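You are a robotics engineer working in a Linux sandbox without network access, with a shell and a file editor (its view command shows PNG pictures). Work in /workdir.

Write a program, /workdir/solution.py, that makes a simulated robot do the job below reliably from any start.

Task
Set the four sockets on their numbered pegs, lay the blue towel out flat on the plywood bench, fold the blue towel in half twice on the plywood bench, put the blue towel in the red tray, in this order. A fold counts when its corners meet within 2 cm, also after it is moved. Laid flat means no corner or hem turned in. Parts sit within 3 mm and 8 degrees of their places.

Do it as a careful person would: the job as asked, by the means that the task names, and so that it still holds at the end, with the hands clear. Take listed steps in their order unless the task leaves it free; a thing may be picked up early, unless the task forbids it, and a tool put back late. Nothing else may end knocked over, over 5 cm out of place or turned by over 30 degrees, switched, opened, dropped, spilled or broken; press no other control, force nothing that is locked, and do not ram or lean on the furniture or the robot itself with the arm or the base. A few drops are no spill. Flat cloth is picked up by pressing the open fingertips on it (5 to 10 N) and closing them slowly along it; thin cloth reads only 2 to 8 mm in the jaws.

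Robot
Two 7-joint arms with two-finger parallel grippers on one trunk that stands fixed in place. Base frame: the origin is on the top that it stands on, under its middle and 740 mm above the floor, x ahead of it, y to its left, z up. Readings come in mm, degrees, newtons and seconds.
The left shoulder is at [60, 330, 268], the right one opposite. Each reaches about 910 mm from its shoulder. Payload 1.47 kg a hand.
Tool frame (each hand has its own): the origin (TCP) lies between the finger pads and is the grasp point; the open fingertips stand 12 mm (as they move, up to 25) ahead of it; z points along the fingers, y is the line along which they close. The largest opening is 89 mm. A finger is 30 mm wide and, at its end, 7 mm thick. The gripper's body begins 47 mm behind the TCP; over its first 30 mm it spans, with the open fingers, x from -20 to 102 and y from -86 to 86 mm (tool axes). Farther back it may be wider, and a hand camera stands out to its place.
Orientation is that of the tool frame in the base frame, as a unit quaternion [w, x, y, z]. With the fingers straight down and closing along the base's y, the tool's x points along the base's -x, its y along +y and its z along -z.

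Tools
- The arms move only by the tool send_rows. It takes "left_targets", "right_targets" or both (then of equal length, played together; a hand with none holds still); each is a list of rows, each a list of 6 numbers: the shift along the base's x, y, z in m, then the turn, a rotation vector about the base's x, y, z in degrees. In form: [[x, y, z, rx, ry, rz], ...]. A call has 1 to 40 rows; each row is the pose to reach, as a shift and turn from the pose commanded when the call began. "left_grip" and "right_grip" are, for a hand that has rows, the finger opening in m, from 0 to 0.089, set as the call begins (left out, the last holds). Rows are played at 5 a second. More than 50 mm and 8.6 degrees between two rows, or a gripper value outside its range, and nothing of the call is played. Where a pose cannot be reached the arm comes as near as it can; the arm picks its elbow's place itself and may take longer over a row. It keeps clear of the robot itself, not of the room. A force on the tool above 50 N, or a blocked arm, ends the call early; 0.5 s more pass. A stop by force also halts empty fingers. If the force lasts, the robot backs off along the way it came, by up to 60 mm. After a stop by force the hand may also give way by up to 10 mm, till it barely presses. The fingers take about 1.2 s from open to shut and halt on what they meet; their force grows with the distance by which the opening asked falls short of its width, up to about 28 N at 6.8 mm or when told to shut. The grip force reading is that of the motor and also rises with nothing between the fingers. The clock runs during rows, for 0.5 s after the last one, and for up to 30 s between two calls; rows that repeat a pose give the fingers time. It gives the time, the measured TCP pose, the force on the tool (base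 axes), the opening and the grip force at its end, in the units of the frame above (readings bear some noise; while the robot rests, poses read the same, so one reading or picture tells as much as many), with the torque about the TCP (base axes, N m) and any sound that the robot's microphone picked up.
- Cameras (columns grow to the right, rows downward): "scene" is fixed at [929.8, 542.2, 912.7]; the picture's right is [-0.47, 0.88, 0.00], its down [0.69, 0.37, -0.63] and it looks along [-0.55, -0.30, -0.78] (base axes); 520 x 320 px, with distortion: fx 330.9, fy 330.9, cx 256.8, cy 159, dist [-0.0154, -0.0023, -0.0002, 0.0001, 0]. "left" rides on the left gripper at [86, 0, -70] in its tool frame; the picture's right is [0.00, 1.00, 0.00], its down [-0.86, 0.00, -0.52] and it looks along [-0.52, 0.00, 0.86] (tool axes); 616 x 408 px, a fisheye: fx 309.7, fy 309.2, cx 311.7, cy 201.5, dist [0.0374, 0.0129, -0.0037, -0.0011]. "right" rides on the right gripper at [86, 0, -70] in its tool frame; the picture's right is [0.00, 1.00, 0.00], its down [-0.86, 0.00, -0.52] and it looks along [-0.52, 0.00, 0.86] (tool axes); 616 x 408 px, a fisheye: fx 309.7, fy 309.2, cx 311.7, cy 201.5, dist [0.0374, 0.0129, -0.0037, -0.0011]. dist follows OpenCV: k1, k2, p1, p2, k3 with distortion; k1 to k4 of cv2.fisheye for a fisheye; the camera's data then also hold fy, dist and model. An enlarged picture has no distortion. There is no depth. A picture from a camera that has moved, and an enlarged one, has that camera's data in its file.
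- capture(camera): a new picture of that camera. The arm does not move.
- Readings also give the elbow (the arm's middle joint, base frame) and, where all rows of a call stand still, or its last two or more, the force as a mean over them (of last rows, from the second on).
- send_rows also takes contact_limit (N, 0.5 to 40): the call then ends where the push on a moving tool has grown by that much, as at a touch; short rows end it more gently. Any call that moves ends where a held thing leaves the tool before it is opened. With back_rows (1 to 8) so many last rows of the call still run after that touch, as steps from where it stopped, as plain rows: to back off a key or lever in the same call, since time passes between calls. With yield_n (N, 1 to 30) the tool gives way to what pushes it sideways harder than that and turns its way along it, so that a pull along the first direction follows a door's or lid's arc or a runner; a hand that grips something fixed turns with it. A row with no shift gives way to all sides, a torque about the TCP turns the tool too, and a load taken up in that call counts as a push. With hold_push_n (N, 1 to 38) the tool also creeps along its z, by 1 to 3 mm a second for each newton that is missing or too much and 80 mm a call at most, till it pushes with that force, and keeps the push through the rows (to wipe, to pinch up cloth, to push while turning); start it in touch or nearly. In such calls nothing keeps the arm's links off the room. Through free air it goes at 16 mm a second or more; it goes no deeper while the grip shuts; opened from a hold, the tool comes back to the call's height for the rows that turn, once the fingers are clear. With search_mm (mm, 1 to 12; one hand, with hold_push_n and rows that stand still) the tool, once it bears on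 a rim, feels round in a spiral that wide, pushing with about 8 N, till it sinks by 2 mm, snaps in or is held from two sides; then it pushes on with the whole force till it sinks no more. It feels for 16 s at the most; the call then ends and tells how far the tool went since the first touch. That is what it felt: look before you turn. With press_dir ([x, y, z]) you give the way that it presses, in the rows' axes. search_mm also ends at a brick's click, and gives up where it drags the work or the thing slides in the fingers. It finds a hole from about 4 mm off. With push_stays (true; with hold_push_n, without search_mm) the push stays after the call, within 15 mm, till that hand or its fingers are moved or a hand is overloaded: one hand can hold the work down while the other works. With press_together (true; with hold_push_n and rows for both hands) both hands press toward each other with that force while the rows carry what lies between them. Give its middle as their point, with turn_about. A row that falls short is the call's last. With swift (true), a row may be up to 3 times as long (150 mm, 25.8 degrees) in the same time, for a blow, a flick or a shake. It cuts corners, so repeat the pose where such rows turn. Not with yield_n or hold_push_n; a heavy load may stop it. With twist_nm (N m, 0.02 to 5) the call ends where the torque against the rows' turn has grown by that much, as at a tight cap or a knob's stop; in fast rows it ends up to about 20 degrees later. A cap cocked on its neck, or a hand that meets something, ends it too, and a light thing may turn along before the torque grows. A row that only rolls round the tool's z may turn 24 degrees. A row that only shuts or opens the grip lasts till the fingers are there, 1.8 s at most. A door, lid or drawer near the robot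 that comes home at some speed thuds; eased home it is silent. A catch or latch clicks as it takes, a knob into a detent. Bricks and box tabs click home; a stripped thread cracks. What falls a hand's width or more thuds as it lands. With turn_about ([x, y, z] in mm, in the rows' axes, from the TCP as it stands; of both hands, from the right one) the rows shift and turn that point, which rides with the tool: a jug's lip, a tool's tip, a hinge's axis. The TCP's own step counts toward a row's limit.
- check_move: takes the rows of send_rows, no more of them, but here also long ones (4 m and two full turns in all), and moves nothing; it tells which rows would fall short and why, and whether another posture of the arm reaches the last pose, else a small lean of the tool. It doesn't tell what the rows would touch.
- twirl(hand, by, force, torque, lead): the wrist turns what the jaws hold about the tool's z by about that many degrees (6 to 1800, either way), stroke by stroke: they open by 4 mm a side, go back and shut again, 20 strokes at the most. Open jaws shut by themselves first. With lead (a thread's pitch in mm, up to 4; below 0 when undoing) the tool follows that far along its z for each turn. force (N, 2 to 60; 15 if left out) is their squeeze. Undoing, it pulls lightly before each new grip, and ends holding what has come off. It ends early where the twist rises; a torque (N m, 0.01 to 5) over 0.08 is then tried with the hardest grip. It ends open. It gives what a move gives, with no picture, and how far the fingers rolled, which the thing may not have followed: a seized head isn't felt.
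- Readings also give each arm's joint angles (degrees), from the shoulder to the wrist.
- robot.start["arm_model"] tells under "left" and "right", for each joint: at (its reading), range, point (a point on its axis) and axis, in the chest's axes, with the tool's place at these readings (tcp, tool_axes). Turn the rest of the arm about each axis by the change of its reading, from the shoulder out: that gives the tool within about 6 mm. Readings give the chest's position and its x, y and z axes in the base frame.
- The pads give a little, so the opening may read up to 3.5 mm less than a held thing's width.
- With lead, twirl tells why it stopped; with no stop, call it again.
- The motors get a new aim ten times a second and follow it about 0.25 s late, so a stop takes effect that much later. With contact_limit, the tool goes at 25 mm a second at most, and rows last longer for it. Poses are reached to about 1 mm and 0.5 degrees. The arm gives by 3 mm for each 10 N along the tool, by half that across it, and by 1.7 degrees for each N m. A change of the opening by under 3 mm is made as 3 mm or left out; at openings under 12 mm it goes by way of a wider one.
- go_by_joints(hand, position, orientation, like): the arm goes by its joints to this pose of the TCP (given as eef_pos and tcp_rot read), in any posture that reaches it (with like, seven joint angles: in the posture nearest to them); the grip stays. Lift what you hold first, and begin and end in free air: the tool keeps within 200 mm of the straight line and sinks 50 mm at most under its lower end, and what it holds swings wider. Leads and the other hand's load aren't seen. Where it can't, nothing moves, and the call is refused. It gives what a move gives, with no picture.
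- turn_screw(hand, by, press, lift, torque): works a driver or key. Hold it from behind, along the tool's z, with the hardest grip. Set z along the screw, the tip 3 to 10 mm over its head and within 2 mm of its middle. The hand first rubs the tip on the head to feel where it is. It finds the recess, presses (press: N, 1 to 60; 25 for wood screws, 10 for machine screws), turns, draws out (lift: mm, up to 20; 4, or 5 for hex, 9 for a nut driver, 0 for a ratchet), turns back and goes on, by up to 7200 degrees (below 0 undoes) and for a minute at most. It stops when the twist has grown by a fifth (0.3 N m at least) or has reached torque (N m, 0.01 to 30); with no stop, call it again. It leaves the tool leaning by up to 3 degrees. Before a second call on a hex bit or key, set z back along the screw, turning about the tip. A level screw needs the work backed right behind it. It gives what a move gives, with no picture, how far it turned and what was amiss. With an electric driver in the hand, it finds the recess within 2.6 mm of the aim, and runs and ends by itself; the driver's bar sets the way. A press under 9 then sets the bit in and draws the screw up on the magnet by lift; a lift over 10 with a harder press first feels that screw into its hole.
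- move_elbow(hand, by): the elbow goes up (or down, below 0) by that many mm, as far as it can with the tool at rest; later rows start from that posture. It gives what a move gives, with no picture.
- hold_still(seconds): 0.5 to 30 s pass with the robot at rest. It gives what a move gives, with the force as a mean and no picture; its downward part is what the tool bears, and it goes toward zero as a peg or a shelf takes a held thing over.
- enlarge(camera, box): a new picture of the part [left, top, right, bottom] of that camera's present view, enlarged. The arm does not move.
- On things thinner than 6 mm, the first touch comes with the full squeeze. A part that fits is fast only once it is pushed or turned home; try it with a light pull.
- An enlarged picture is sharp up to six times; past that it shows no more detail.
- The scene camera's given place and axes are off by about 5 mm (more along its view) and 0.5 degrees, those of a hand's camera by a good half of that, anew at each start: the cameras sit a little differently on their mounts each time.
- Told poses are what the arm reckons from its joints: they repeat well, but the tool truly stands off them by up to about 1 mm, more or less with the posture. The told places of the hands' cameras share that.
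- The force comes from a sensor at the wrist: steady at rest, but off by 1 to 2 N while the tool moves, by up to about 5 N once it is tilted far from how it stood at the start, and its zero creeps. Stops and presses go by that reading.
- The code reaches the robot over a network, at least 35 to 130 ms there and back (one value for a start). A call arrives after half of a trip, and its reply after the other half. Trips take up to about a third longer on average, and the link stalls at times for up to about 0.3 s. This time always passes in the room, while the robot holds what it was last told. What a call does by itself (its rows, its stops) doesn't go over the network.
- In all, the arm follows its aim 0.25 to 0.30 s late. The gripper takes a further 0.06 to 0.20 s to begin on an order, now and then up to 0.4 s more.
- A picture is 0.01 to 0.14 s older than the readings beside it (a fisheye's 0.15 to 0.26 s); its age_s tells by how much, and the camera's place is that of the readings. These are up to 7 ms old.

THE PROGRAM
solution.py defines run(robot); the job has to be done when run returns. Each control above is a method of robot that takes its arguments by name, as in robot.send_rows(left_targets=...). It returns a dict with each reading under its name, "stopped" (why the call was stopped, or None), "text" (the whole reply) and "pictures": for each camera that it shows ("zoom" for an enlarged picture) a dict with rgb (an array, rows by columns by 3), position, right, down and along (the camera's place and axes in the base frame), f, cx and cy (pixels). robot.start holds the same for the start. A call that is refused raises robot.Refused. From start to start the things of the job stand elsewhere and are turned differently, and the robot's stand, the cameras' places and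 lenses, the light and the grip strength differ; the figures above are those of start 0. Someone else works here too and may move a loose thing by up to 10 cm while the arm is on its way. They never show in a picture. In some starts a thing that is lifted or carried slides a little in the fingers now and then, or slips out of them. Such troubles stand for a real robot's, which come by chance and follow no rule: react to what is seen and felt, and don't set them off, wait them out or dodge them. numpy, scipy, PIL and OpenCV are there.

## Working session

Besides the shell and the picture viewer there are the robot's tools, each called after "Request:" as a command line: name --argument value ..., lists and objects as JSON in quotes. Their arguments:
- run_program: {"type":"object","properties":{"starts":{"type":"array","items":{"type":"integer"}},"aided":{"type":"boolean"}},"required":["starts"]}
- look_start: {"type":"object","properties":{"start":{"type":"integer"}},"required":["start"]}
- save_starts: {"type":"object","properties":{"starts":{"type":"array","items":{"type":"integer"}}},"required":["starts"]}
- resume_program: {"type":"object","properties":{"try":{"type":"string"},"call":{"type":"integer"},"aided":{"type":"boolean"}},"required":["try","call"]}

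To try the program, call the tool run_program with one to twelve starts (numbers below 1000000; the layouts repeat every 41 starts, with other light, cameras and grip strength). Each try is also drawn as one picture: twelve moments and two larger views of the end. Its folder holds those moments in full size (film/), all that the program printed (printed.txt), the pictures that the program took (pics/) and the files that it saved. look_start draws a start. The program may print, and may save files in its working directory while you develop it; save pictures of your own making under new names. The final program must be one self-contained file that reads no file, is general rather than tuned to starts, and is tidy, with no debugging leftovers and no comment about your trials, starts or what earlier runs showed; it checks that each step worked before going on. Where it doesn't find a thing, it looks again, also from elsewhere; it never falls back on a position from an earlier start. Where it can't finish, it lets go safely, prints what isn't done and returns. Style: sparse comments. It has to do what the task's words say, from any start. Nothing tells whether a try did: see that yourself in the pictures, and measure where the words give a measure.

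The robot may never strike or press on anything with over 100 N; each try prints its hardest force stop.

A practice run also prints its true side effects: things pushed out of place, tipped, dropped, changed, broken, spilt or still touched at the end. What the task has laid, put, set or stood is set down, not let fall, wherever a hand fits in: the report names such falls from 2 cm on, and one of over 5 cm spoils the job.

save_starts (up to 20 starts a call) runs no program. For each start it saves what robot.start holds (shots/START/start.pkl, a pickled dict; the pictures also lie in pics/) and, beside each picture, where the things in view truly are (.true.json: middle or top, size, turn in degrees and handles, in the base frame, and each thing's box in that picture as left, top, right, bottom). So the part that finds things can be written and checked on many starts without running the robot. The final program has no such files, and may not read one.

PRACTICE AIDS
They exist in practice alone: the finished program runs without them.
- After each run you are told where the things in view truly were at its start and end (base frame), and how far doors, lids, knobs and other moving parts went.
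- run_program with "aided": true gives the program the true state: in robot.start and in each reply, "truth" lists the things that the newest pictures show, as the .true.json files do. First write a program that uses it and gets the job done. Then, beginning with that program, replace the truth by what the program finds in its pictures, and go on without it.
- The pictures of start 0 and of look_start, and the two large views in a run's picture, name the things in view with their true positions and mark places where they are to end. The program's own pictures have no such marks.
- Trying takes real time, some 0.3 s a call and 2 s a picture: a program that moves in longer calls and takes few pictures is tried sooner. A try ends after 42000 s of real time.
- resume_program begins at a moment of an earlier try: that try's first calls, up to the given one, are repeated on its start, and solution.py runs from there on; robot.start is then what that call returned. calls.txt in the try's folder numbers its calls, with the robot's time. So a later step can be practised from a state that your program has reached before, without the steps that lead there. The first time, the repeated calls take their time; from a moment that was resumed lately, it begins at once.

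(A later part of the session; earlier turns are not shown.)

```bash
cd /workdir && cat tmp/hg2.py; python3 tmp/hg2.py 12 13 2>&1 | cut -c1-220 | head -120
```

```text
import sys,re,glob,numpy as np
np.set_printoptions(suppress=True,precision=0,linewidth=220)
def C(l): return np.array(eval(re.search(r'T (\[\[.*\]\])',l)[1]),float)
def U(v): return v/np.linalg.norm(v)
for d in sorted(sum((glob.glob(f'runs/{a}*') for a in sys.argv[1:]),[])):
    L=open(d+'/log.txt').read().split('\n'); step=''; hang=None
    for i,l in enumerate(L):
        if re.search('STEP (gather|spread|flatten|smooth|fold)',l): step=l.split('STEP ')[1]; hang=None
        if 'HANG T' in l and step in('gather','spread'): hang=C(l)
        m=re.search(r'Land\(\[(.*?)\] (\d+) n \[(.*?)\]',l)
        if m: n=U(np.array(m[3].split(),float))
        if 'LOOK' in l and hang is not None and ' T [[' in L[i+1]:
            f=C(L[i+1]); top=np.argsort(-hang[:,2])[:2]; e=U(f[top[0],:2]-f[top[1],:2]); s=np.sign(np.array([-e[1],e[0]])@n)
            eh=U(hang[top[0],:2]-hang[top[1],:2]); nh=s*np.array([-eh[1],eh[0]])
            tips=np.array(re.findall(r'\(\[ *(-?\d+)\. +(-?\d+)\.\] a(\d+) f(\d+)\)',l),float); o=''
            for k in sorted(top,key=lambda k:k%2):
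                b=3-k; v=hang[b]-hang[k]; inward=U(hang[top[0]+top[1]-k,:2]-hang[k,:2]); dd=np.linalg.norm(tips[:,:2]-f[b,:2],axis=1); t=tips[dd.argmin()]
                o+=' | c%d z%4.0f fwd%4.0f in%4.0f len%4.0f -> flaw%3.0f off%3.0f z%2.0f side%4.0f'%(b,hang[b,2],v[:2]@nh,v[:2]@inward,np.linalg.norm(v),t[3],dd.min(),f[b,2],np.linalg.norm(f[b]-f[k]))
            print(d[5:].replace('start','').ljust(8),step[:4],'n%4.0f'%np.degrees(np.arctan2(n[1],n[0])),o); hang=None
123_45   gath n -37  | c3 z  95 fwd -10 in   7 len 231 -> flaw  6 off  8 z 1 side 286 | c2 z  61 fwd -25 in -20 len 231 -> flaw  4 off  8 z 1 side 298
123_46   gath n -37  | c1 z  55 fwd  -9 in  40 len 287 -> flaw  4 off  7 z 4 side 288 | c0 z  72 fwd -58 in -44 len 223 -> flaw  4 off  7 z 1 side 293
123_49   gath n  37  | c3 z 112 fwd   1 in   9 len 217 -> flaw 11 off 30 z 1 side 240 | c2 z  66 fwd -15 in -23 len 217 -> flaw  5 off  5 z 1 side 295
123_49   spre n 151  | c1 z  46 fwd -22 in  -4 len 264 -> flaw  4 off  5 z 1 side 293 | c0 z  95 fwd -43 in -76 len 198 -> flaw  5 off  4 z 1 side 256
123_49   spre n -37  | c3 z 105 fwd  -6 in  -8 len 186 -> flaw 12 off 23 z 1 side 255 | c2 z  71 fwd -55 in -17 len 219 -> flaw  2 off  6 z 5 side 295
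123_49   spre n -37  | c3 z 104 fwd -29 in  -8 len 191 -> flaw 14 off 24 z 1 side 257 | c2 z  69 fwd -50 in -17 len 219 -> flaw  4 off  7 z 5 side 294
123_49   spre n -37  | c3 z  85 fwd  -3 in  22 len 207 -> flaw 13 off 26 z 1 side 262 | c2 z  72 fwd -53 in -21 len 221 -> flaw  3 off  8 z 5 side 292
123_51   gath n -37  | c1 z 105 fwd  15 in  18 len 232 -> flaw  9 off 31 z 2 side 228 | c0 z  73 fwd -10 in -34 len 210 -> flaw  5 off  8 z 1 side 290
123_51   gath n  37  | c1 z  63 fwd   0 in -10 len 229 -> flaw  9 off  6 z 1 side 291 | c0 z 122 fwd  17 in  -1 len 228 -> flaw  4 off  7 z 1 side 260
123_52   gath n -37  | c1 z  53 fwd   1 in  44 len 293 -> flaw  3 off  5 z 1 side 288 | c0 z  75 fwd -77 in -37 len 229 -> flaw  5 off  4 z 1 side 295
123_52   gath n  37  | c3 z 111 fwd   2 in  10 len 215 -> flaw  4 off  6 z 2 side 191 | c2 z  69 fwd -74 in -17 len 238 -> flaw  4 off  4 z 1 side 293
123_52   gath n -37  | c3 z  34 fwd -30 in  -1 len 256 -> flaw  5 off  3 z 1 side 294 | c2 z 118 fwd  38 in -10 len 221 -> flaw  3 off  7 z 1 side 254
123_54   gath n 180  | c3 z 220 fwd  13 in 230 len 257 -> flaw 15 off219 z 3 side 229 | c2 z  79 fwd -44 in -55 len 215 -> flaw 19 off  4 z 1 side 284
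123_54   gath n 180  | c3 z  58 fwd  -4 in  -7 len 229 -> flaw  5 off  3 z 1 side 232 | c2 z 118 fwd  35 in  13 len 216 -> flaw  4 off  5 z 1 side 267
123_55   gath n -37  | c3 z  52 fwd  -9 in  42 len 291 -> flaw  5 off  5 z 1 side 291 | c2 z  83 fwd -38 in -51 len 203 -> flaw  4 off 10 z 1 side 290
123_55   gath n -11  | c1 z 111 fwd -10 in  15 len 221 -> flaw  3 off  8 z 9 side 168 | c0 z  74 fwd -54 in -37 len 248 -> flaw  8 off  6 z 1 side 255
123_64   gath n  37  | c3 z  94 fwd   9 in  21 len 239 -> flaw  4 off  5 z 1 side 281 | c2 z  77 fwd -27 in -34 len 213 -> flaw  5 off  4 z 1 side 285
123_70   gath n  37  | c3 z 106 fwd   8 in  19 len 222 -> flaw  9 off 12 z 1 side 243 | c2 z  75 fwd -15 in -31 len 208 -> flaw  5 off  8 z 1 side 292
123_70   spre n 151  | c1 z  57 fwd -14 in  -4 len 236 -> flaw  5 off  8 z 1 side 289 | c0 z  85 fwd -18 in -45 len 201 -> flaw  5 off  6 z 2 side 261
123_71   gath n 180  | c1 z 230 fwd -23 in  78 len 134 -> flaw  6 off 25 z 1 side  95 | c0 z  78 fwd -52 in  31 len 222 -> flaw  4 off  3 z 1 side 285
123_71   gath n 180  | c1 z 105 fwd   1 in   9 len 226 -> flaw  4 off  5 z 1 side 260 | c0 z  72 fwd -13 in -22 len 218 -> flaw  4 off  1 z 6 side 287
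123_80   gath n -37  | c3 z 102 fwd -22 in   6 len 230 -> flaw  4 off  8 z 1 side 257 | c2 z  62 fwd -54 in -25 len 232 -> flaw  5 off  7 z 1 side 295
123_9    gath n -37  | c3 z  41 fwd -35 in -12 len 248 -> flaw  4 off  8 z13 side 259 | c2 z 112 fwd  22 in -21 len 220 -> flaw  3 off  9 z 4 side 220
123_9    spre n 127  | c1 z  60 fwd -14 in -14 len 212 -> flaw  5 off  1 z 1 side 265 | c0 z  87 fwd -72 in -13 len 234 -> flaw  5 off  6 z 1 side 283
126_101  gath n  37  | c1 z  53 fwd -14 in  30 len 293 -> flaw  4 off  7 z 3 side 286 | c0 z  64 fwd -50 in -53 len 226 -> flaw  6 off  5 z 1 side 287
126_104  gath n  37  | c1 z 109 fwd  -2 in   3 len 224 -> flaw  3 off  4 z13 side 278 | c0 z  66 fwd -52 in -19 len 224 -> flaw  5 off  6 z 1 side 281
126_106  gath n -37  | c1 z  55 fwd   3 in  48 len 292 -> flaw  5 off  9 z 1 side 290 | c0 z  79 fwd -82 in -37 len 228 -> flaw  4 off  4 z 1 side 295
126_107  gath n -37  | c3 z 101 fwd -17 in  13 len 236 -> flaw  4 off  7 z 1 side 215 | c2 z  84 fwd -75 in -25 len 210 -> flaw  4 off  5 z 4 side 294
126_107  spre n 127  | c1 z  54 fwd   1 in  13 len 241 -> flaw  3 off  5 z 1 side 278 | c0 z  81 fwd -33 in -47 len 207 -> flaw  4 off  3 z 1 side 293
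126_110  gath n  37  | c1 z 108 fwd  -1 in   4 len 231 -> flaw  4 off  3 z 1 side 283 | c0 z  65 fwd -10 in -28 len 221 -> flaw  3 off  5 z 1 side 295
126_114  gath n -37  | c3 z 109 fwd -30 in   8 len 219 -> flaw  5 off  6 z 1 side 249 | c2 z  71 fwd -38 in -26 len 220 -> flaw  2 off  9 z 1 side 295
126_114  spre n -37  | c3 z  52 fwd -28 in  -1 len 251 -> flaw  5 off  7 z 1 side 285 | c2 z  74 fwd -32 in -43 len 218 -> flaw  5 off 10 z 1 side 295
126_115  gath n -37  | c3 z 106 fwd   8 in   5 len 226 -> flaw  4 off  7 z 1 side 248 | c2 z  67 fwd -59 in -14 len 233 -> flaw  4 off  5 z 1 side 295
126_115  spre n 143  | c1 z  66 fwd -36 in   5 len 236 -> flaw  4 off  3 z 1 side 278 | c0 z  81 fwd -20 in -41 len 206 -> flaw  6 off  6 z 1 side 293
126_97   gath n -37  | c1 z  45 fwd -16 in  32 len 293 -> flaw  3 off  4 z 6 side 289 | c0 z  68 fwd -74 in -36 len 230 -> flaw  3 off  7 z 1 side 294
126_98   gath n -37  | c1 z 102 fwd  -5 in  10 len 230 -> flaw  5 off  6 z 1 side 249 | c0 z  70 fwd -58 in -25 len 221 -> flaw  4 off  6 z 1 side 293
126_98   spre n 143  | c3 z  54 fwd -38 in   5 len 248 -> flaw  4 off  5 z 1 side 291 | c2 z  75 fwd -57 in -41 len 218 -> flaw  5 off  4 z 1 side 294
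126_98   gath n -37  | c1 z 268 fwd   1 in 189 len 201 -> flaw  6 off191 z 1 side 196 | c0 z  72 fwd -47 in -41 len 219 -> flaw  4 off  5 z 3 side 293
126_98   gath n -37  | c1 z  63 fwd -16 in  43 len 281 -> flaw 12 off  6 z18 side 276 | c0 z  73 fwd -63 in -31 len 228 -> flaw  5 off  6 z 2 side 291
132_116  gath n  37  | c1 z  58 fwd -11 in  25 len 289 -> flaw  5 off  7 z 3 side 285 | c0 z  66 fwd -65 in -46 len 230 -> flaw  3 off  6 z 3 side 293
132_117  gath n  37  | c1 z  53 fwd -18 in  33 len 282 -> flaw  5 off  6 z 1 side 287 | c0 z  77 fwd -37 in -53 len 208 -> flaw  5 off  6 z 1 side 296
132_118  gath n  37  | c3 z  96 fwd  -0 in  22 len 232 -> flaw  4 off  8 z 1 side 279 | c2 z  72 fwd -65 in -34 len 222 -> flaw  4 off  6 z 3 side 292
132_119  gath n  37  | c3 z 106 fwd  16 in  31 len 233 -> flaw  8 off  8 z 1 side 257 | c2 z  76 fwd -85 in -22 len 228 -> flaw  5 off  6 z 1 side 292
132_119  spre n -37  | c3 z  82 fwd  11 in   9 len 182 -> flaw  4 off  6 z 1 side 269 | c2 z  75 fwd -37 in -22 len 218 -> flaw  4 off  6 z 1 side 291
132_121  gath n -37  | c3 z 109 fwd -15 in   6 len 223 -> flaw  9 off 18 z 1 side 227 | c2 z  76 fwd -48 in -24 len 215 -> flaw  6 off  5 z 1 side 292
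132_121  spre n -37  | c3 z  85 fwd  -2 in   1 len 206 -> flaw  4 off  4 z 1 side 252 | c2 z  70 fwd -31 in -25 len 215 -> flaw  2 off  5 z 1 side 292
132_121  spre n 143  | c1 z  56 fwd -15 in -13 len 241 -> flaw  5 off  6 z 1 side 288 | c0 z  81 fwd -37 in -40 len 202 -> flaw  3 off  4 z 1 side 291
132_122  gath n  37  | c1 z  53 fwd -10 in  29 len 294 -> flaw  4 off  4 z 3 side 293 | c0 z  77 fwd -33 in -52 len 204 -> flaw  3 off  4 z 1 side 296
132_123  gath n -37  | c1 z 207 fwd   9 in  49 len 142 -> flaw 26 off 96 z 1 side  92 | c0 z  81 fwd -49 in -12 len 211 -> flaw  4 off  9 z 4 side 288
132_123  gath n -37  | c1 z 115 fwd -31 in  29 len 220 -> flaw 13 off 24 z 1 side 231 | c0 z  77 fwd -28 in -39 len 212 -> flaw  6 off 11 z 3 side 293
132_123  spre n -37  | c1 z  82 fwd -48 in  19 len 214 -> flaw 12 off  7 z20 side 251 | c0 z  76 fwd -39 in -25 len 216 -> flaw  5 off 10 z 3 side 286
132_123  spre n -37  | c1 z 109 fwd -37 in  -2 len 181 -> flaw 11 off 11 z20 side 208 | c0 z  78 fwd -48 in  -6 len 219 -> flaw  4 off  8 z 3 side 293
132_124  gath n -37  | c1 z 109 fwd -12 in   9 len 224 -> flaw  4 off  8 z 2 side 259 | c0 z  68 fwd -56 in -20 len 230 -> flaw  2 off  6 z 1 side 290
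132_124  spre n -37  | c1 z  54 fwd -25 in   7 len 233 -> flaw  3 off  6 z 2 side 276 | c0 z 100 fwd -89 in -32 len 194 -> flaw  5 off  6 z 1 side 288
132_124  spre n 143  | c3 z  58 fwd -13 in -12 len 239 -> flaw  4 off  3 z 1 side 282 | c2 z  70 fwd -55 in -19 len 232 -> flaw  4 off  5 z 1 side 296
132_126  gath n  37  | c3 z  54 fwd -13 in  39 len 287 -> flaw  4 off  9 z 1 side 288 | c2 z  70 fwd -47 in -50 len 219 -> flaw  4 off  7 z 2 side 283
132_126  spre n -37  | c3 z  38 fwd   4 in  12 len 264 -> flaw  5 off  8 z 1 side 278 | c2 z  70 fwd -50 in -47 len 228 -> flaw  4 off  7 z 4 side 285
132_126  gath n  37  | c1 z  38 fwd -37 in  -8 len 246 -> flaw  5 off  6 z 8 side 273 | c0 z 124 fwd  12 in -19 len 204 -> flaw  6 off  3 z11 side 140
132_127  gath n -37  | c3 z 161 fwd -34 in  17 len 181 -> flaw 13 off 15 z13 side 164 | c2 z  79 fwd -26 in -12 len 209 -> flaw  4 off  7 z 4 side 290
132_128  gath n -37  | c1 z  72 fwd -32 in  13 len 255 -> flaw  4 off  7 z 1 side 283 | c0 z  69 fwd -23 in -38 len 216 -> flaw  5 off  7 z 1 side 269
132_128  spre n 143  | c3 z  55 fwd -21 in   0 len 251 -> flaw  4 off  4 z 1 side 284 | c2 z  77 fwd -30 in -38 len 213 -> flaw  5 off  4 z 1 side 293
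133_130  gath n -37  | c1 z 102 fwd  -5 in  12 len 228 -> flaw 11 off 24 z 1 side 228 | c0 z  75 fwd -20 in -37 len 211 -> flaw  5 off  7 z 1 side 293
133_130  spre n -37  | c1 z  83 fwd -14 in  -6 len 211 -> flaw 11 off 10 z 1 side 270 | c0 z  78 fwd -32 in -31 len 213 -> flaw  6 off  8 z 1 side 292
133_130  spre n -37  | c1 z  76 fwd -36 in   0 len 218 -> flaw  5 off  7 z 1 side 268 | c0 z  91 fwd -42 in -26 len 203 -> flaw  5 off  5 z 1 side 292
133_130  spre n 143  | c3 z  60 fwd -47 in   3 len 243 -> flaw  4 off  3 z 1 side 294 | c2 z  71 fwd -35 in -34 len 215 -> flaw  4 off  5 z 1 side 294
133_131  gath n  37  | c1 z  71 fwd -10 in -33 len 218 -> flaw  4 off  5 z 1 side 292 | c0 z 121 fwd -37 in  -2 len 217 -> flaw  3 off  5 z 4 side 248
133_131  spre n -37  | c1 z  60 fwd -30 in -10 len 232 -> flaw  5 off  6 z 1 side 296 | c0 z 111 fwd -93 in  -9 len 192 -> flaw  3 off  5 z 2 side 250
133_131  spre n 143  | c3 z  96 fwd  -7 in -40 len 209 -> flaw  4 off  4 z 1 side 285 | c2 z  69 fwd -61 in -10 len 220 -> flaw  3 off  3 z 1 side 293
133_132  gath n -37  | c3 z  74 fwd -77 in -22 len 244 -> flaw  4 off  5 z 2 side 289 | c2 z  60 fwd -26 in  25 len 288 -> flaw  4 off  3 z 9 side 283
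133_132  gath n  37  | c1 z  39 fwd -36 in -31 len 261 -> flaw  4 off  6 z 1 side 289 | c0 z  47 fwd -16 in  18 len 276 -> flaw  7 off  6 z 1 side 287
133_133  gath n -37  | c3 z 105 fwd   0 in   9 len 229 -> flaw  5 off  7 z 1 side 247 | c2 z  67 fwd -63 in -22 len 219 -> flaw  4 off  5 z 1 side 295
133_133  spre n 143  | c1 z  74 fwd -53 in -11 len 225 -> flaw  3 off  2 z 2 side 288 | c0 z  76 fwd -54 in -34 len 209 -> flaw  5 off  6 z 1 side 293
133_134  gath n  37  | c3 z  99 fwd  10 in  27 len 231 -> flaw 12 off 26 z 1 side 239 | c2 z  66 fwd -23 in -25 len 221 -> flaw  4 off  6 z 2 side 294
133_134  spre n -37  | c3 z  91 fwd   0 in  24 len 194 -> flaw 15 off 17 z 1 side 260 | c2 z  68 fwd -45 in -19 len 219 -> flaw  4 off  7 z 2 side 295
133_134  spre n -37  | c3 z 100 fwd -20 in   4 len 207 -> flaw 20 off 16 z 1 side 250 | c2 z  68 fwd -57 in -13 len 227 -> flaw  4 off  6 z 2 side 292
133_134  spre n -37  | c3 z 110 fwd -23 in -16 len 182 -> flaw 16 off 17 z 1 side 262 | c2 z  70 fwd -40 in  -0 len 225 -> flaw  4 off  6 z 2 side 259
133_135  gath n  37  | c3 z  53 fwd -12 in  23 len 290 -> flaw  6 off  9 z 1 side 289 | c2 z  76 fwd -35 in -28 len 235 -> flaw  6 off  5 z 5 side 294
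133_136  gath n 180  | c1 z 169 fwd -13 in  39 len 178 -> flaw  3 off  2 z 7 side 148 | c0 z  70 fwd -52 in  19 len 232 -> flaw  6 off  4 z 1 side 281
133_136  spre n 180  | c3 z  63 fwd  37 in  17 len 249 -> flaw 16 off 74 z 1 side  80 | c2 z  80 fwd  31 in -36 len 213 -> flaw 33 off 26 z 1 side  71
133_137  gath n  37  | c1 z  49 fwd -16 in  36 len 292 -> flaw  4 off  8 z 2 side 292 | c0 z  73 fwd -38 in -50 len 218 -> flaw  6 off  8 z 1 side 294
133_138  gath n  37  | c3 z 114 fwd -10 in  -3 len 213 -> flaw  4 off  7 z 1 side 280 | c2 z  65 fwd -11 in -12 len 221 -> flaw  5 off  4 z 1 side 287
133_139  gath n -37  | c1 z  50 fwd -37 in  15 len 279 -> flaw 11 off  6 z14 side 273 | c0 z  76 fwd  -7 in -55 len 211 -> flaw  3 off  6 z 1 side 292
133_139  spre n -37  | c1 z  68 fwd -36 in  -7 len 234 -> flaw  9 off  5 z14 side 276 | c0 z  76 fwd -29 in -39 len 210 -> flaw  4 off  7 z 1 side 289
133_139  gath n  37  | c1 z  74 fwd -31 in -39 len 219 -> flaw  5 off  4 z11 side 285 | c0 z  57 fwd  12 in   6 len 288 -> flaw  5 off  4 z 6 side 287
133_140  gath n 180  | c3 z 164 fwd -32 in  31 len 183 -> flaw  4 off  5 z 1 side 154 | c2 z  67 fwd -13 in  12 len 209 -> flaw  5 off  4 z 1 side 256
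133_140  spre n  -0  | c1 z  81 fwd -20 in  20 len 225 -> flaw 15 off 22 z 1 side 263 | c0 z  73 fwd -42 in -38 len 216 -> flaw  4 off  5 z 1 side 290
133_140  spre n  -0  | c1 z  83 fwd -18 in  16 len 216 -> flaw 16 off 20 z 1 side 269 | c0 z  78 fwd -42 in -30 len 212 -> flaw  4 off  5 z 1 side 289
133_140  spre n  -0  | c1 z  82 fwd -12 in  17 len 214 -> flaw 15 off 20 z 1 side 268 | c0 z  77 fwd -40 in -26 len 215 -> flaw  4 off  6 z 1 side 288
133_141  gath n  37  | c1 z  52 fwd -22 in  38 len 294 -> flaw  4 off  8 z 2 side 292 | c0 z  81 fwd -27 in -51 len 209 -> flaw  5 off  7 z 3 side 296
134_205  gath n -37  | c1 z 112 fwd  36 in  36 len 228 -> flaw  5 off  5 z 1 side 159 | c0 z  72 fwd   3 in -26 len 221 -> flaw  5 off  5 z 1 side 275
134_205  spre n 143  | c3 z  61 fwd -28 in   7 len 234 -> flaw  4 off  4 z 2 side 293 | c2 z  75 fwd -55 in -31 len 218 -> flaw  6 off  6 z 1 side 291
134_206  gath n -37  | c1 z  60 fwd -23 in  26 len 283 -> flaw  3 off  5 z 9 side 292 | c0 z  64 fwd -48 in -31 len 228 -> flaw  3 off  9 z 1 side 294
134_208  gath n  37  | c3 z  99 fwd -12 in   6 len 240 -> flaw  5 off  3 z 1 side 281 | c2 z  70 fwd -56 in -27 len 227 -> flaw  5 off  5 z 3 side 294
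134_209  gath n -37  | c3 z 108 fwd -38 in   3 len 217 -> flaw  4 off  6 z 4 side 209 | c2 z  71 fwd -49 in -18 len 229 -> flaw  5 off  8 z 1 side 294
134_209  spre n 127  | c1 z  77 fwd -20 in -23 len 228 -> flaw  4 off  4 z 5 side 287 | c0 z  77 fwd -30 in -24 len 218 -> flaw  7 off  1 z 1 side 290
134_210  gath n  37  | c3 z 111 fwd   8 in  14 len 218 -> flaw 14 off  9 z 1 side 268 | c2 z  65 fwd   4 in -18 len 221 -> flaw  4 off  6 z 1 side 294
134_210  spre n -37  | c3 z  83 fwd -18 in  -2 len 208 -> flaw 12 off 12 z 1 side 276 | c2 z  70 fwd -50 in -17 len 231 -> flaw  5 off  6 z 1 side 294
134_210  spre n -37  | c3 z  65 fwd  -4 in   4 len 230 -> flaw 11 off  9 z 1 side 245 | c2 z  73 fwd -70 in -27 len 233 -> flaw  4 off  8 z 1 side 292
134_211  gath n 180  | c3 z  34 fwd -29 in  -1 len 254 -> flaw  3 off  1 z 4 side 279 | c2 z 124 fwd  32 in   7 len 211 -> flaw  4 off  5 z 1 side 267
134_212  gath n -37  | c1 z  55 fwd -10 in  32 len 290 -> flaw  4 off  3 z 6 side 287 | c0 z  73 fwd -53 in -33 len 226 -> flaw  6 off  8 z 1 side 275
134_213  gath n  37  | c3 z 145 fwd -26 in  44 len 201 -> flaw 13 off 24 z 9 side 143 | c2 z  66 fwd -15 in   8 len 222 -> flaw  4 off  8 z 3 side 296
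134_213  gath n  37  | c1 z  60 fwd -19 in -14 len 239 -> flaw  4 off  9 z 1 side 292 | c0 z 127 fwd  28 in -21 len 198 -> flaw  4 off  5 z 4 side 185
134_213  spre n 143  | c3 z  59 fwd -28 in  -1 len 233 -> flaw  9 off  3 z 1 side 280 | c2 z  58 fwd -26 in -24 len 229 -> flaw  4 off  4 z 1 side 285
134_213  spre n 143  | c3 z 104 fwd -14 in -21 len 191 -> flaw 10 off  1 z 1 side 277 | c2 z  84 fwd -31 in  -9 len 211 -> flaw  4 off  5 z 1 side 295
134_214  gath n  37  | c3 z 104 fwd  -7 in   3 len 228 -> flaw  9 off 13 z 1 side 251 | c2 z  72 fwd -38 in -28 len 215 -> flaw  4 off  5 z 1 side 296
134_214  spre n -37  | c3 z  69 fwd  17 in  -3 len 230 -> flaw 10 off 14 z 1 side 256 | c2 z  76 fwd -36 in -39 len 217 -> flaw  4 off  8 z 1 side 295
134_214  spre n -37  | c3 z  73 fwd  -5 in  -0 len 232 -> flaw 13 off 15 z 1 side 242 | c2 z  77 fwd -37 in -38 len 216 -> flaw  4 off  8 z 1 side 294
134_214  spre n 143  | c1 z  52 fwd -25 in   4 len 249 -> flaw  4 off  7 z 4 side 279 | c0 z  81 fwd -14 in -31 len 193 -> flaw  5 off  2 z 4 side 242
134_218  gath n 180  | c1 z 105 fwd  -6 in   7 len 227 -> flaw  4 off  2 z 5 side 267 | c0 z  71 fwd -58 in -18 len 230 -> flaw  5 off  4 z 3 side 289
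134_235  gath n 180  | c3 z 103 fwd  12 in  17 len 232 -> flaw  5 off  5 z 1 side 261 | c2 z  68 fwd -64 in -26 len 230 -> flaw  5 off  6 z 1 side 285
Traceback (most recent call last):
  File "/workdir/tmp/hg2.py", line 6, in <module>
    L=open(d+'/log.txt').read().split('\n'); step=''; hang=None
      ~~~~^^^^^^^^^^^^^^
FileNotFoundError: [Errno 2] No such file or directory: 'runs/136_start311/log.txt'
```

```bash
cd /workdir && grep -n -A40 "take_peak" runs/133_start134/log.txt | sed -n 1,110p | cut -c1-330
```

```text
107:[251.6 #34] STEP take_peak
108-    {'right': 30}  r t 253.0 [299.3 -35.   30.9] [-90.   0.   0.] F [ 0.5 -0.2 -0.2] w 30.0 0.2 q [  4  10  45 147 -15  26 152] ez 551.1
109-    {'right': 89.0}  r t 257.9 [356.2 110.2 260. ] [-0. 16. -0.] F [ 1.   0.  -0.6] w 88.5 0.0 q [ 12   7  51 109 -23  61  74] ez 555.1
110-[259.1 #35 cpu0] peek
111-   PEEK T [[308, -44, 1], [462, 334, 3], [300, 496, 28], [379, 165, 3]] 0.37 55.0 01,23,03,12,02,13: [408, 341, 221, 230, 541, 188]
112-[259.1 #35] STEP catch
113-    {'right': 89.0}  r t 277.1 [ 268.6 -137.5  301.6] [-101.   11.   59.] F [ 4.5  0.2 -0.2] w 88.5 0.0 q [-34 -74  18 168  74 104  76] ez 394.9
114-    {'right': 89.0}  r t 279.9 [ 396.1 -147.1  303.5] [-71. -20.  57.] F [ 3.  -0.5 -0.3] w 88.5 0.0 q [-42 -11  36 128  57  98  51] ez 563.9
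115-    {'right': 89.0}  r t 282.7 [470.3 -83.7 308.8] [-41. -45.  39.] F [ 0.9 -0.5  0.3] w 88.5 0.1 q [-24  31  44  86  31 102  61] ez 500.9
116-[283.9 #38 cpu0.3] find_tail  -> Tail([349.  18. 336.] d0.5 [105  16 -16  45] c8)
117-    TAIL [[347, 17, 337], [270, 65, 448]] hold z 858.0
118-    {'right': 89.0}  r t 286.7 [375.1 -43.1 308.6] [-70. -37. 101.] F [ 3.7  1.  -0.7] w 88.5 0.1 q [-41  19  49 136  81 100  35] ez 535.2
119-    {'right': 0}  r t 290.2 [356.3   9.2 353.1] [-70. -37. 101.] F [ 3.8  1.1 -0.7] w 1.9 25.9 q [-39   8  55 138  94 102  40] ez 554.0
120-[296.5 #38 cpu0.1] level  -> 509.19
121-[309.2 #38 cpu1.1] lay  -> Land([300. 240.] 90 n [-1.  0.])
122:[309.2 #38] STEP take_peak
123-    {'left': 30}  l t 310.7 [300.1 494.9  31.5] [90.  0.  0.] F [ 0.3 -0.2  0.1] w 29.6 0.0 q [-99 -19  74 163  40  29  28] ez 548.9
124-    {'left': 89.0}  l t 315.6 [357.3 350.3 259.7] [-0. 16. -0.] F [ 0.3 -0.3  0.1] w 88.9 0.0 q [-44 -60  30 155  34  68 -34] ez 456.1
125-[316.7 #39 cpu0] peek
126-   PEEK T [[300, -35, 25], [475, 363, 3], [300, 500, 1], [451, 142, 4]] 0.5 46.0 01,23,03,12,02,13: [435, 389, 234, 222, 536, 222]
127-    {'left': 36.0}  l t 320.0 [436.9 350.  149.9] [-73.   0.   0.] F [ 0.1 -0.3  0. ] w 36.1 0.1 q [-41 -15  38 143  12  49 -86] ez 562.0
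128-    {'left': 36.0}  l t 324.3 [436.5 350.1  40. ] [-73.   0.   0.] F [ 0.3 -0.5 -0.1] w 36.1 0.1 q [-42   6  38 148  -7  27 -71] ez 556.1
129-   HALT stopped in row 2 (left hand): the force on the tool changed by as much as was asked; the commanded pose now lies on the row's line, as far along as th  {'contact_limit': 4} l t 325.8 [436.7 349.3  26.4] [-73.   0.  -0.] F [ 0.  -0.5  1.8] w 36.1 0.1 q [-45   9  40 148 -14  25 -66] ez 551.0
130-    {'left': 36.0} {'hold_push_n': 7, 'press_dir': [0, 0, -1]} l t 327.1 [437.4 349.5  26.4] [-73.   0.  -0.] F [-1.1 -1.3  6.2] w 36.1 0.8 q [-45   9  39 148 -14  25 -66] ez 551.2
131-    {'left': 6} {'hold_push_n': 7, 'press_dir': [0, 0, -1]} l t 329.9 [438.  350.2  26.5] [-73.   1.  -0.] F [ 0.1 -0.7  7.5] w 4.9 0.0 q [-45   9  39 148 -14  25 -66] ez 551.2
132-    {'left': 0}  l t 331.3 [437.3 350.1  26.7] [-73.   1.  -0.] F [ 0.7 -0.1  2.3] w 1.9 26.2 q [-44   9  39 148 -14  25 -66] ez 550.8
133-[331.3 #40 cpu0.3] take  -> {left: ([436.8 349.7  24.  -73.3   0.   -0. ], Spot)}
134-   HALT stopped in row 1 (left hand): the force on the tool changed by as much as was asked; the commanded pose now lies on the row's line, as far along as th  {'contact_limit': 2.2} l t 336.1 [438.8 354.7 331. ] [-73.  -0.  -0.] F [-0.9 -2.6 -0.6] w 1.9 26.2 q [-44 -23  33 119  12  82 -89] ez 554.9
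135-   HALT stopped in row 1 (left hand): the force on the tool changed by as much as was asked; the commanded pose now lies on the row's line, as far along as th  {'contact_limit': 2.2} r t 336.1 [297.1 -20.4 334.5] [-90.   0.   0.] F [ 1.2  2.1 -0.3] w 1.9 26.1 q [-34 -50  56 114  40  96 106] ez 480.0
136-[336.1 #40 cpu0.0] tauten  -> 400.72
137-[336.1 #40 cpu0.1] hoist  -> None
138-s towel [[297, -40, 328], [456, 360, 284], [444, 392, 66], [316, -18, 99]] 0.2 350.0
139-   HANG T [[297, -40, 328], [456, 360, 284], [444, 392, 66], [316, -18, 99]] 0.2 350.0 01,23,03,12,02,13: [433, 431, 231, 221, 526, 444]
140-LOW ELBOW left [-235.0, 321.1, 305.1] [  3.5 -91.5  30.7 138.9  38.6 126.   15.3]
141-[350.1 #40 cpu1.1] lay  -> Land([440. 220.] 130 n [0.8 0.6])
142-[350.1 #40] STEP unpinch
143-   HALT stopped in row 1 (left hand): the force on the tool changed by as much as was asked; the commanded pose now lies on the row's line, as far along as th  {'contact_limit': 4} l t 352.9 [324.1 379.1  27.2] [-13.  -0.   0.] F [ 0.  -0.3  1.9] w 1.9 25.7 q [-14 -11   4 170   1  21 -24] ez 565.9
144-   HALT stopped in row 1 (right hand): the force on the tool changed by as much as was asked; the commanded pose now lies on the row's line, as far along as t  {'contact_limit': 4} r t 354.1 [575.9  78.6  28.2] [-29.   0.  -0.] F [ 0.3 -0.1 -0.3] w 1.9 25.8 q [ 12  60  43  73 -42  63  88] ez 382.0
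145-    {'left': 40, 'right': 40}  l t 355.6 [324.8 379.6  25.9] [-13.  -0.   0.] F [ 0.2 -0.1  2.9] w 39.9 0.0 q [-14 -10   4 170   1  21 -24] ez 566.1
146-    {'left': 40, 'right': 40}  r t 355.6 [575.7  77.8  26.2] [-29.   0.  -0.] F [ 0.2 -0.1 -0.2] w 39.5 0.1 q [ 11  60  43  73 -42  63  88] ez 382.0
147-    {'right': 89.0}  r t 364.5 [318.2 109.8 400.4] [45. 11. 11.] F [ 2.1 -0.1 -0.4] w 88.9 0.1 q [-38  20 113  99 -27  76  33] ez 551.0
148-[365.6 #41 cpu0.1] streak ([100. 259.]) -> 0.03
149-[365.6 #41 cpu0.1] streak ([407.3 -69.5]) -> 0.02
150-[365.6 #41 cpu0.1] streak ([593.4  74.9]) -> 0.12
151-[365.6 #41 cpu0.0] streak ([331.4 428.7]) -> 0.04
152-[365.6 #41] LOOK Sheet(area 95.5 box 455x293 hid 0 ([413. -69.] a122 f12) ([591.  70.] a80 f13) ([331. 429.] a91 f3) ([100. 259.] a89 f4)) misfit [44, 111, 157] faults [1.8 4.1 4.1 0.5]
153- T [[596, 71, 1], [331, 432, 3], [94, 258, 2], [392, -54, 1]] 0.96 27.0 01,23,03,12,02,13: [448, 431, 239, 294, 536, 490]
154-[365.6 #41 cpu0.0] streak ([100. 259.]) -> 0.03
155-[365.6 #41 cpu0.0] streak ([407.3 -69.5]) -> 0.02
156-[365.6 #41 cpu0.0] streak ([593.4  74.9]) -> 0.12
157-[365.6 #41 cpu0.0] streak ([331.4 428.7]) -> 0.04
158-[365.6 #41 cpu0.0] streak ([100. 259.]) -> 0.03
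159-[365.6 #41 cpu0.0] streak ([407.3 -69.5]) -> 0.02
160-[365.6 #41 cpu0.0] streak ([593.4  74.9]) -> 0.12
161-[365.6 #41 cpu0.0] streak ([331.4 428.7]) -> 0.04
162-[365.6 #41] STEP spread
--
347:[662.1 #59] STEP take_peak
348-    {'right': 30}  r t 663.4 [341.3 -86.7  31.2] [-90.   0.   0.] F [ 0.2 -0.3 -0.3] w 30.0 0.0 q [-97  -7 140 149  12  26 122] ez 552.9
349-[670.1 #59 cpu0.0] unwind (right, [ 200. -620.  300.  -60.    0.    0.], (-64, -32, 0, 134, 0, 78, 0)) -> None
350-    {'right': 89.0}  r t 674.6 [397.8  48.3 261.1] [-0. 16. -0.] F [ 1.   0.1 -0.8] w 88.9 0.0 q [-47 -50  78 113  43  68  19] ez 463.8
351-[675.8 #60 cpu0] peek
352-   PEEK T [[339, 424, 37], [515, 50, 1], [336, -114, 2], [534, 271, 1]] 0.59 44.0 01,23,03,12,02,13: [415, 433, 250, 243, 539, 222]
353-[675.8 #60] STEP catch
354-[679.3 #60 cpu0.0] unwind (right, [ 200. -620.  300.  -60.    0.    0.], (-64, -32, 0, 134, 0, 78, 0)) -> None
355-    {'right': 89.0}  r t 693.2 [ 269.3 -137.2  301.9] [-101.   11.   59.] F [ 4.6 -0.1 -0.6] w 88.9 0.0 q [-50 -79  24 167  79 119  72] ez 370.1
356-    {'right': 89.0}  r t 696.0 [ 367.7 -135.1  297.1] [-71. -20.  57.] F [ 3.2 -0.9 -0.3] w 88.9 0.1 q [-67 -28  56 132  66 111  44] ez 541.1
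357-    {'right': 89.0}  r t 699.8 [445.1 -51.2 306. ] [-41. -45.  39.] F [ 1.  -0.5  0.2] w 88.9 0.1 q [-36  36  66  93  23  92  69] ez 491.0
358-[700.9 #63 cpu0.2] find_tail  -> Tail([325.  54. 334.] d0.0 [ 60  16 -16  45] c5)
359-    TAIL [[325, 55, 336], [308, 45, 415]] hold z 858.0
360-    {'right': 89.0}  r t 705.0 [325.6 -13.9 305.6] [-90.  -0. 108.] F [ 4.9  1.4 -1.2] w 88.9 0.0 q [-83  44 100 158  96  60  18] ez 487.0
361-    {'right': 0}  r t 708.8 [325.5  41.8 350.9] [-90.  -0. 108.] F [ 4.8  1.4 -1.2] w 1.9 26.1 q [-76  41 109 153 110  55  18] ez 499.1
362-[715.2 #63 cpu0.0] level  -> 507.33
363-[727.5 #63 cpu0.8] lay  -> Land([300. 240.] 90 n [-1.  0.])
364:[727.5 #63] STEP take_peak
365-    {'left': 30}  l t 729.9 [299.8 494.3  31.1] [90.  0.  0.] F [-0.2  0.  -0.1] w 30.0 0.0 q [-109  -42   86  160   66   48   10] ez 487.1
366-    {'left': 89.0}  l t 734.7 [357.  350.4 258.1] [-0. 16. -0.] F [-0.1 -0.4  0.6] w 88.9 0.1 q [-56 -65  36 153  43  76 -42] ez 427.9
367-[735.9 #64 cpu0] peek
368-   PEEK T [[264, 509, 3], [463, 117, 1], [299, -32, 19], [487, 348, 1]] 0.57 50.0 01,23,03,12,02,13: [440, 424, 275, 222, 542, 232]
369-[735.9 #64] STEP catch
370-    {'left': 89.0}  l t 752.0 [291.8 180.3 300.5] [ 93.   3. -60.] F [ 1.1 -0.9  0.2] w 88.9 0.1 q [-82 -70  38 155  72 141  45] ez 407.1
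371-    {'left': 89.0}  l t 755.0 [347.3 163.7 302.9] [ 63. -27. -53.] F [ 0.5 -0.2 -0.1] w 88.9 0.0 q [-92 -47  65 127  66 137  27] ez 484.0
372-    {'left': 89.0}  l t 757.9 [409.  108.9 303.3] [ 33. -50. -33.] F [ 0.5 -0.2 -1.1] w 88.9 0.1 q [-116  -44   99   90   63  141   22] ez 471.9
373-[759.0 #67 cpu0.3] find_tail  -> Tail([275.  23. 331.] d0.1 [125   8 -16  45] c2)
374-    TAIL [[273, 24, 332], [283, 8, 451]] hold z 858.0
375-    {'left': 89.0}  l t 764.1 [424.4 118.6 301.4] [ 29. -52. -29.] F [ 0.4 -0.2 -1.2] w 88.9 0.1 q [-123  -46  104   83   61  144   19] ez 460.9
376-    {'left': 89.0}  l t 766.9 [366.8 176.2 303.3] [ 59. -31. -51.] F [ 0.8 -0.4 -0.4] w 88.9 0.0 q [-98 -42  72 120  63 135  26] ez 498.0
377-    {'left': 89.0}  l t 769.8 [283.7 198.1 304. ] [ 89.  -1. -60.] F [ 0.9 -0.7  0.3] w 88.9 0.0 q [-83 -64  38 152  65 141  37] ez 432.9
378-[770.9 #70 cpu0.3] find_tail  -> Tail([281.  37. 333.] d0.0 [105   0 -24  37] c7)
379-    TAIL [[282, 40, 332], [279, 22, 451]] hold z 858.0
380-    {'left': 89.0}  l t 774.0 [288.3  89.9 303.2] [  85.   -9. -108.] F [1.  0.1 0.6] w 88.9 0.1 q [-41 -13  37 165  92 118  28] ez 563.0
381-    {'left': 0}  l t 777.8 [283.4  35.2 348.8] [  85.   -9. -108.] F [ 1.  -0.4  0.8] w 1.9 25.4 q [-30 -29  40 167 114 118  43] ez 543.0
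382-[783.5 #70 cpu0.0] level  -> 508.74
383-[797.1 #70 cpu1.2] lay  -> Land([300. 220.] 90 n [-1.  0.])
384:[797.1 #70] STEP take_peak
385-    {'right': 30}  r t 798.5 [299.9 -34.7  30.1] [-90.   0.   0.] F [ 0.  -0.2  0.1] w 30.0 0.1 q [-87  -9 140 147  13  26 131] ez 551.0
386-[805.4 #70 cpu0.0] unwind (right, [ 200. -620.  300.  -60.    0.    0.], (-64, -32, 0, 134, 0, 78, 0)) -> None
387-    {'right': 89.0}  r t 809.4 [357.3 109.2 259.4] [-0. 16. -0.] F [ 1.  -0.3 -0.4] w 88.9 0.0 q [-48 -58  79 105  50  76  24] ez 432.0
388-[810.7 #71 cpu0] peek
389-   PEEK T [[299, 488, 40], [473, 111, 1], [298, -48, 4], [484, 326, 1]] 0.57 46.0 01,23,03,12,02,13: [417, 418, 249, 236, 537, 215]
390-[813.5 #71 cpu0.0] unwind (right, [ 200. -620.  300.  -60.    0.    0.], (-64, -32, 0, 134, 0, 78, 0)) -> None
391-    {'right': 36.0}  r t 818.7 [434.9 116.9 151.2] [79.  0.  0.] F [ 0.1 -0.5  0. ] w 35.7 0.0 q [  8  39  55  94 -34  67  -8] ez 478.1
392-    {'right': 36.0}  r t 823.1 [433.5 118.2  42.2] [79.  0.  0.] F [ 0.  -0.2 -0.1] w 35.7 0.1 q [ 11  48  48  98 -43  55  -3] ez 439.8
393-   HALT stopped in row 2 (right hand): the force on the tool changed by as much as was asked; the commanded pose now lies on the row's line, as far along as t  {'contact_limit': 4} r t 824.8 [434.1 117.8  26.1] [79.  0. -0.] F [ 0.2 -0.1  0.9] w 35.7 0.0 q [ 12  49  47  98 -44  53  -2] ez 433.0
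394-    {'right': 36.0} {'hold_push_n': 7, 'press_dir': [0, 0, -1]} r t 826.0 [434.4 118.2  25.7] [79.  0. -0.] F [-0.4 -1.2  8.1] w 36.1 0.5 q [ 12  49  47  98 -44  53  -2] ez 433.0
395-    {'right': 6} {'hold_push_n': 7, 'press_dir': [0, 0, -1]} r t 827.7 [435.4 119.2  26.2] [79.  0. -0.] F [ 1.2 -0.6  7. ] w 6.5 1.0 q [ 12  49  46  97 -44  53  -2] ez 432.9
396-    {'right': 0}  r t 829.1 [435.1 118.3  26.1] [79.  0. -0.] F [1.2 0.1 4.3] w 2.3 24.7 q [ 12  49  47  98 -44  53  -2] ez 433.0
397-[829.1 #72 cpu0.3] take  -> {right: ([433.5 117.9  24.   79.    0.    0. ], Spot)}
398-   HALT stopped in row 1 (left hand): the force on the tool changed by as much as was asked; the commanded pose now lies on the row's line, as far along as th  {'contact_limit': 2.2} l t 835.0 [293.3 489.9 331.8] [90.  0. -0.] F [ 0.5 -1.7  0.1] w 1.5 25.9 q [-81 -47  29 132  21  91  31] ez 502.0
399-   HALT stopped in row 1 (left hand): the force on the tool changed by as much as was asked; the commanded pose now lies on the row's line, as far along as th  {'contact_limit': 2.2} r t 835.0 [439.2 102.1 329.1] [79. -0.  0.] F [-0.4  1.  -0.2] w 2.3 23.8 q [  9  32  60  72 -26  91 -15] ez 503.8
```

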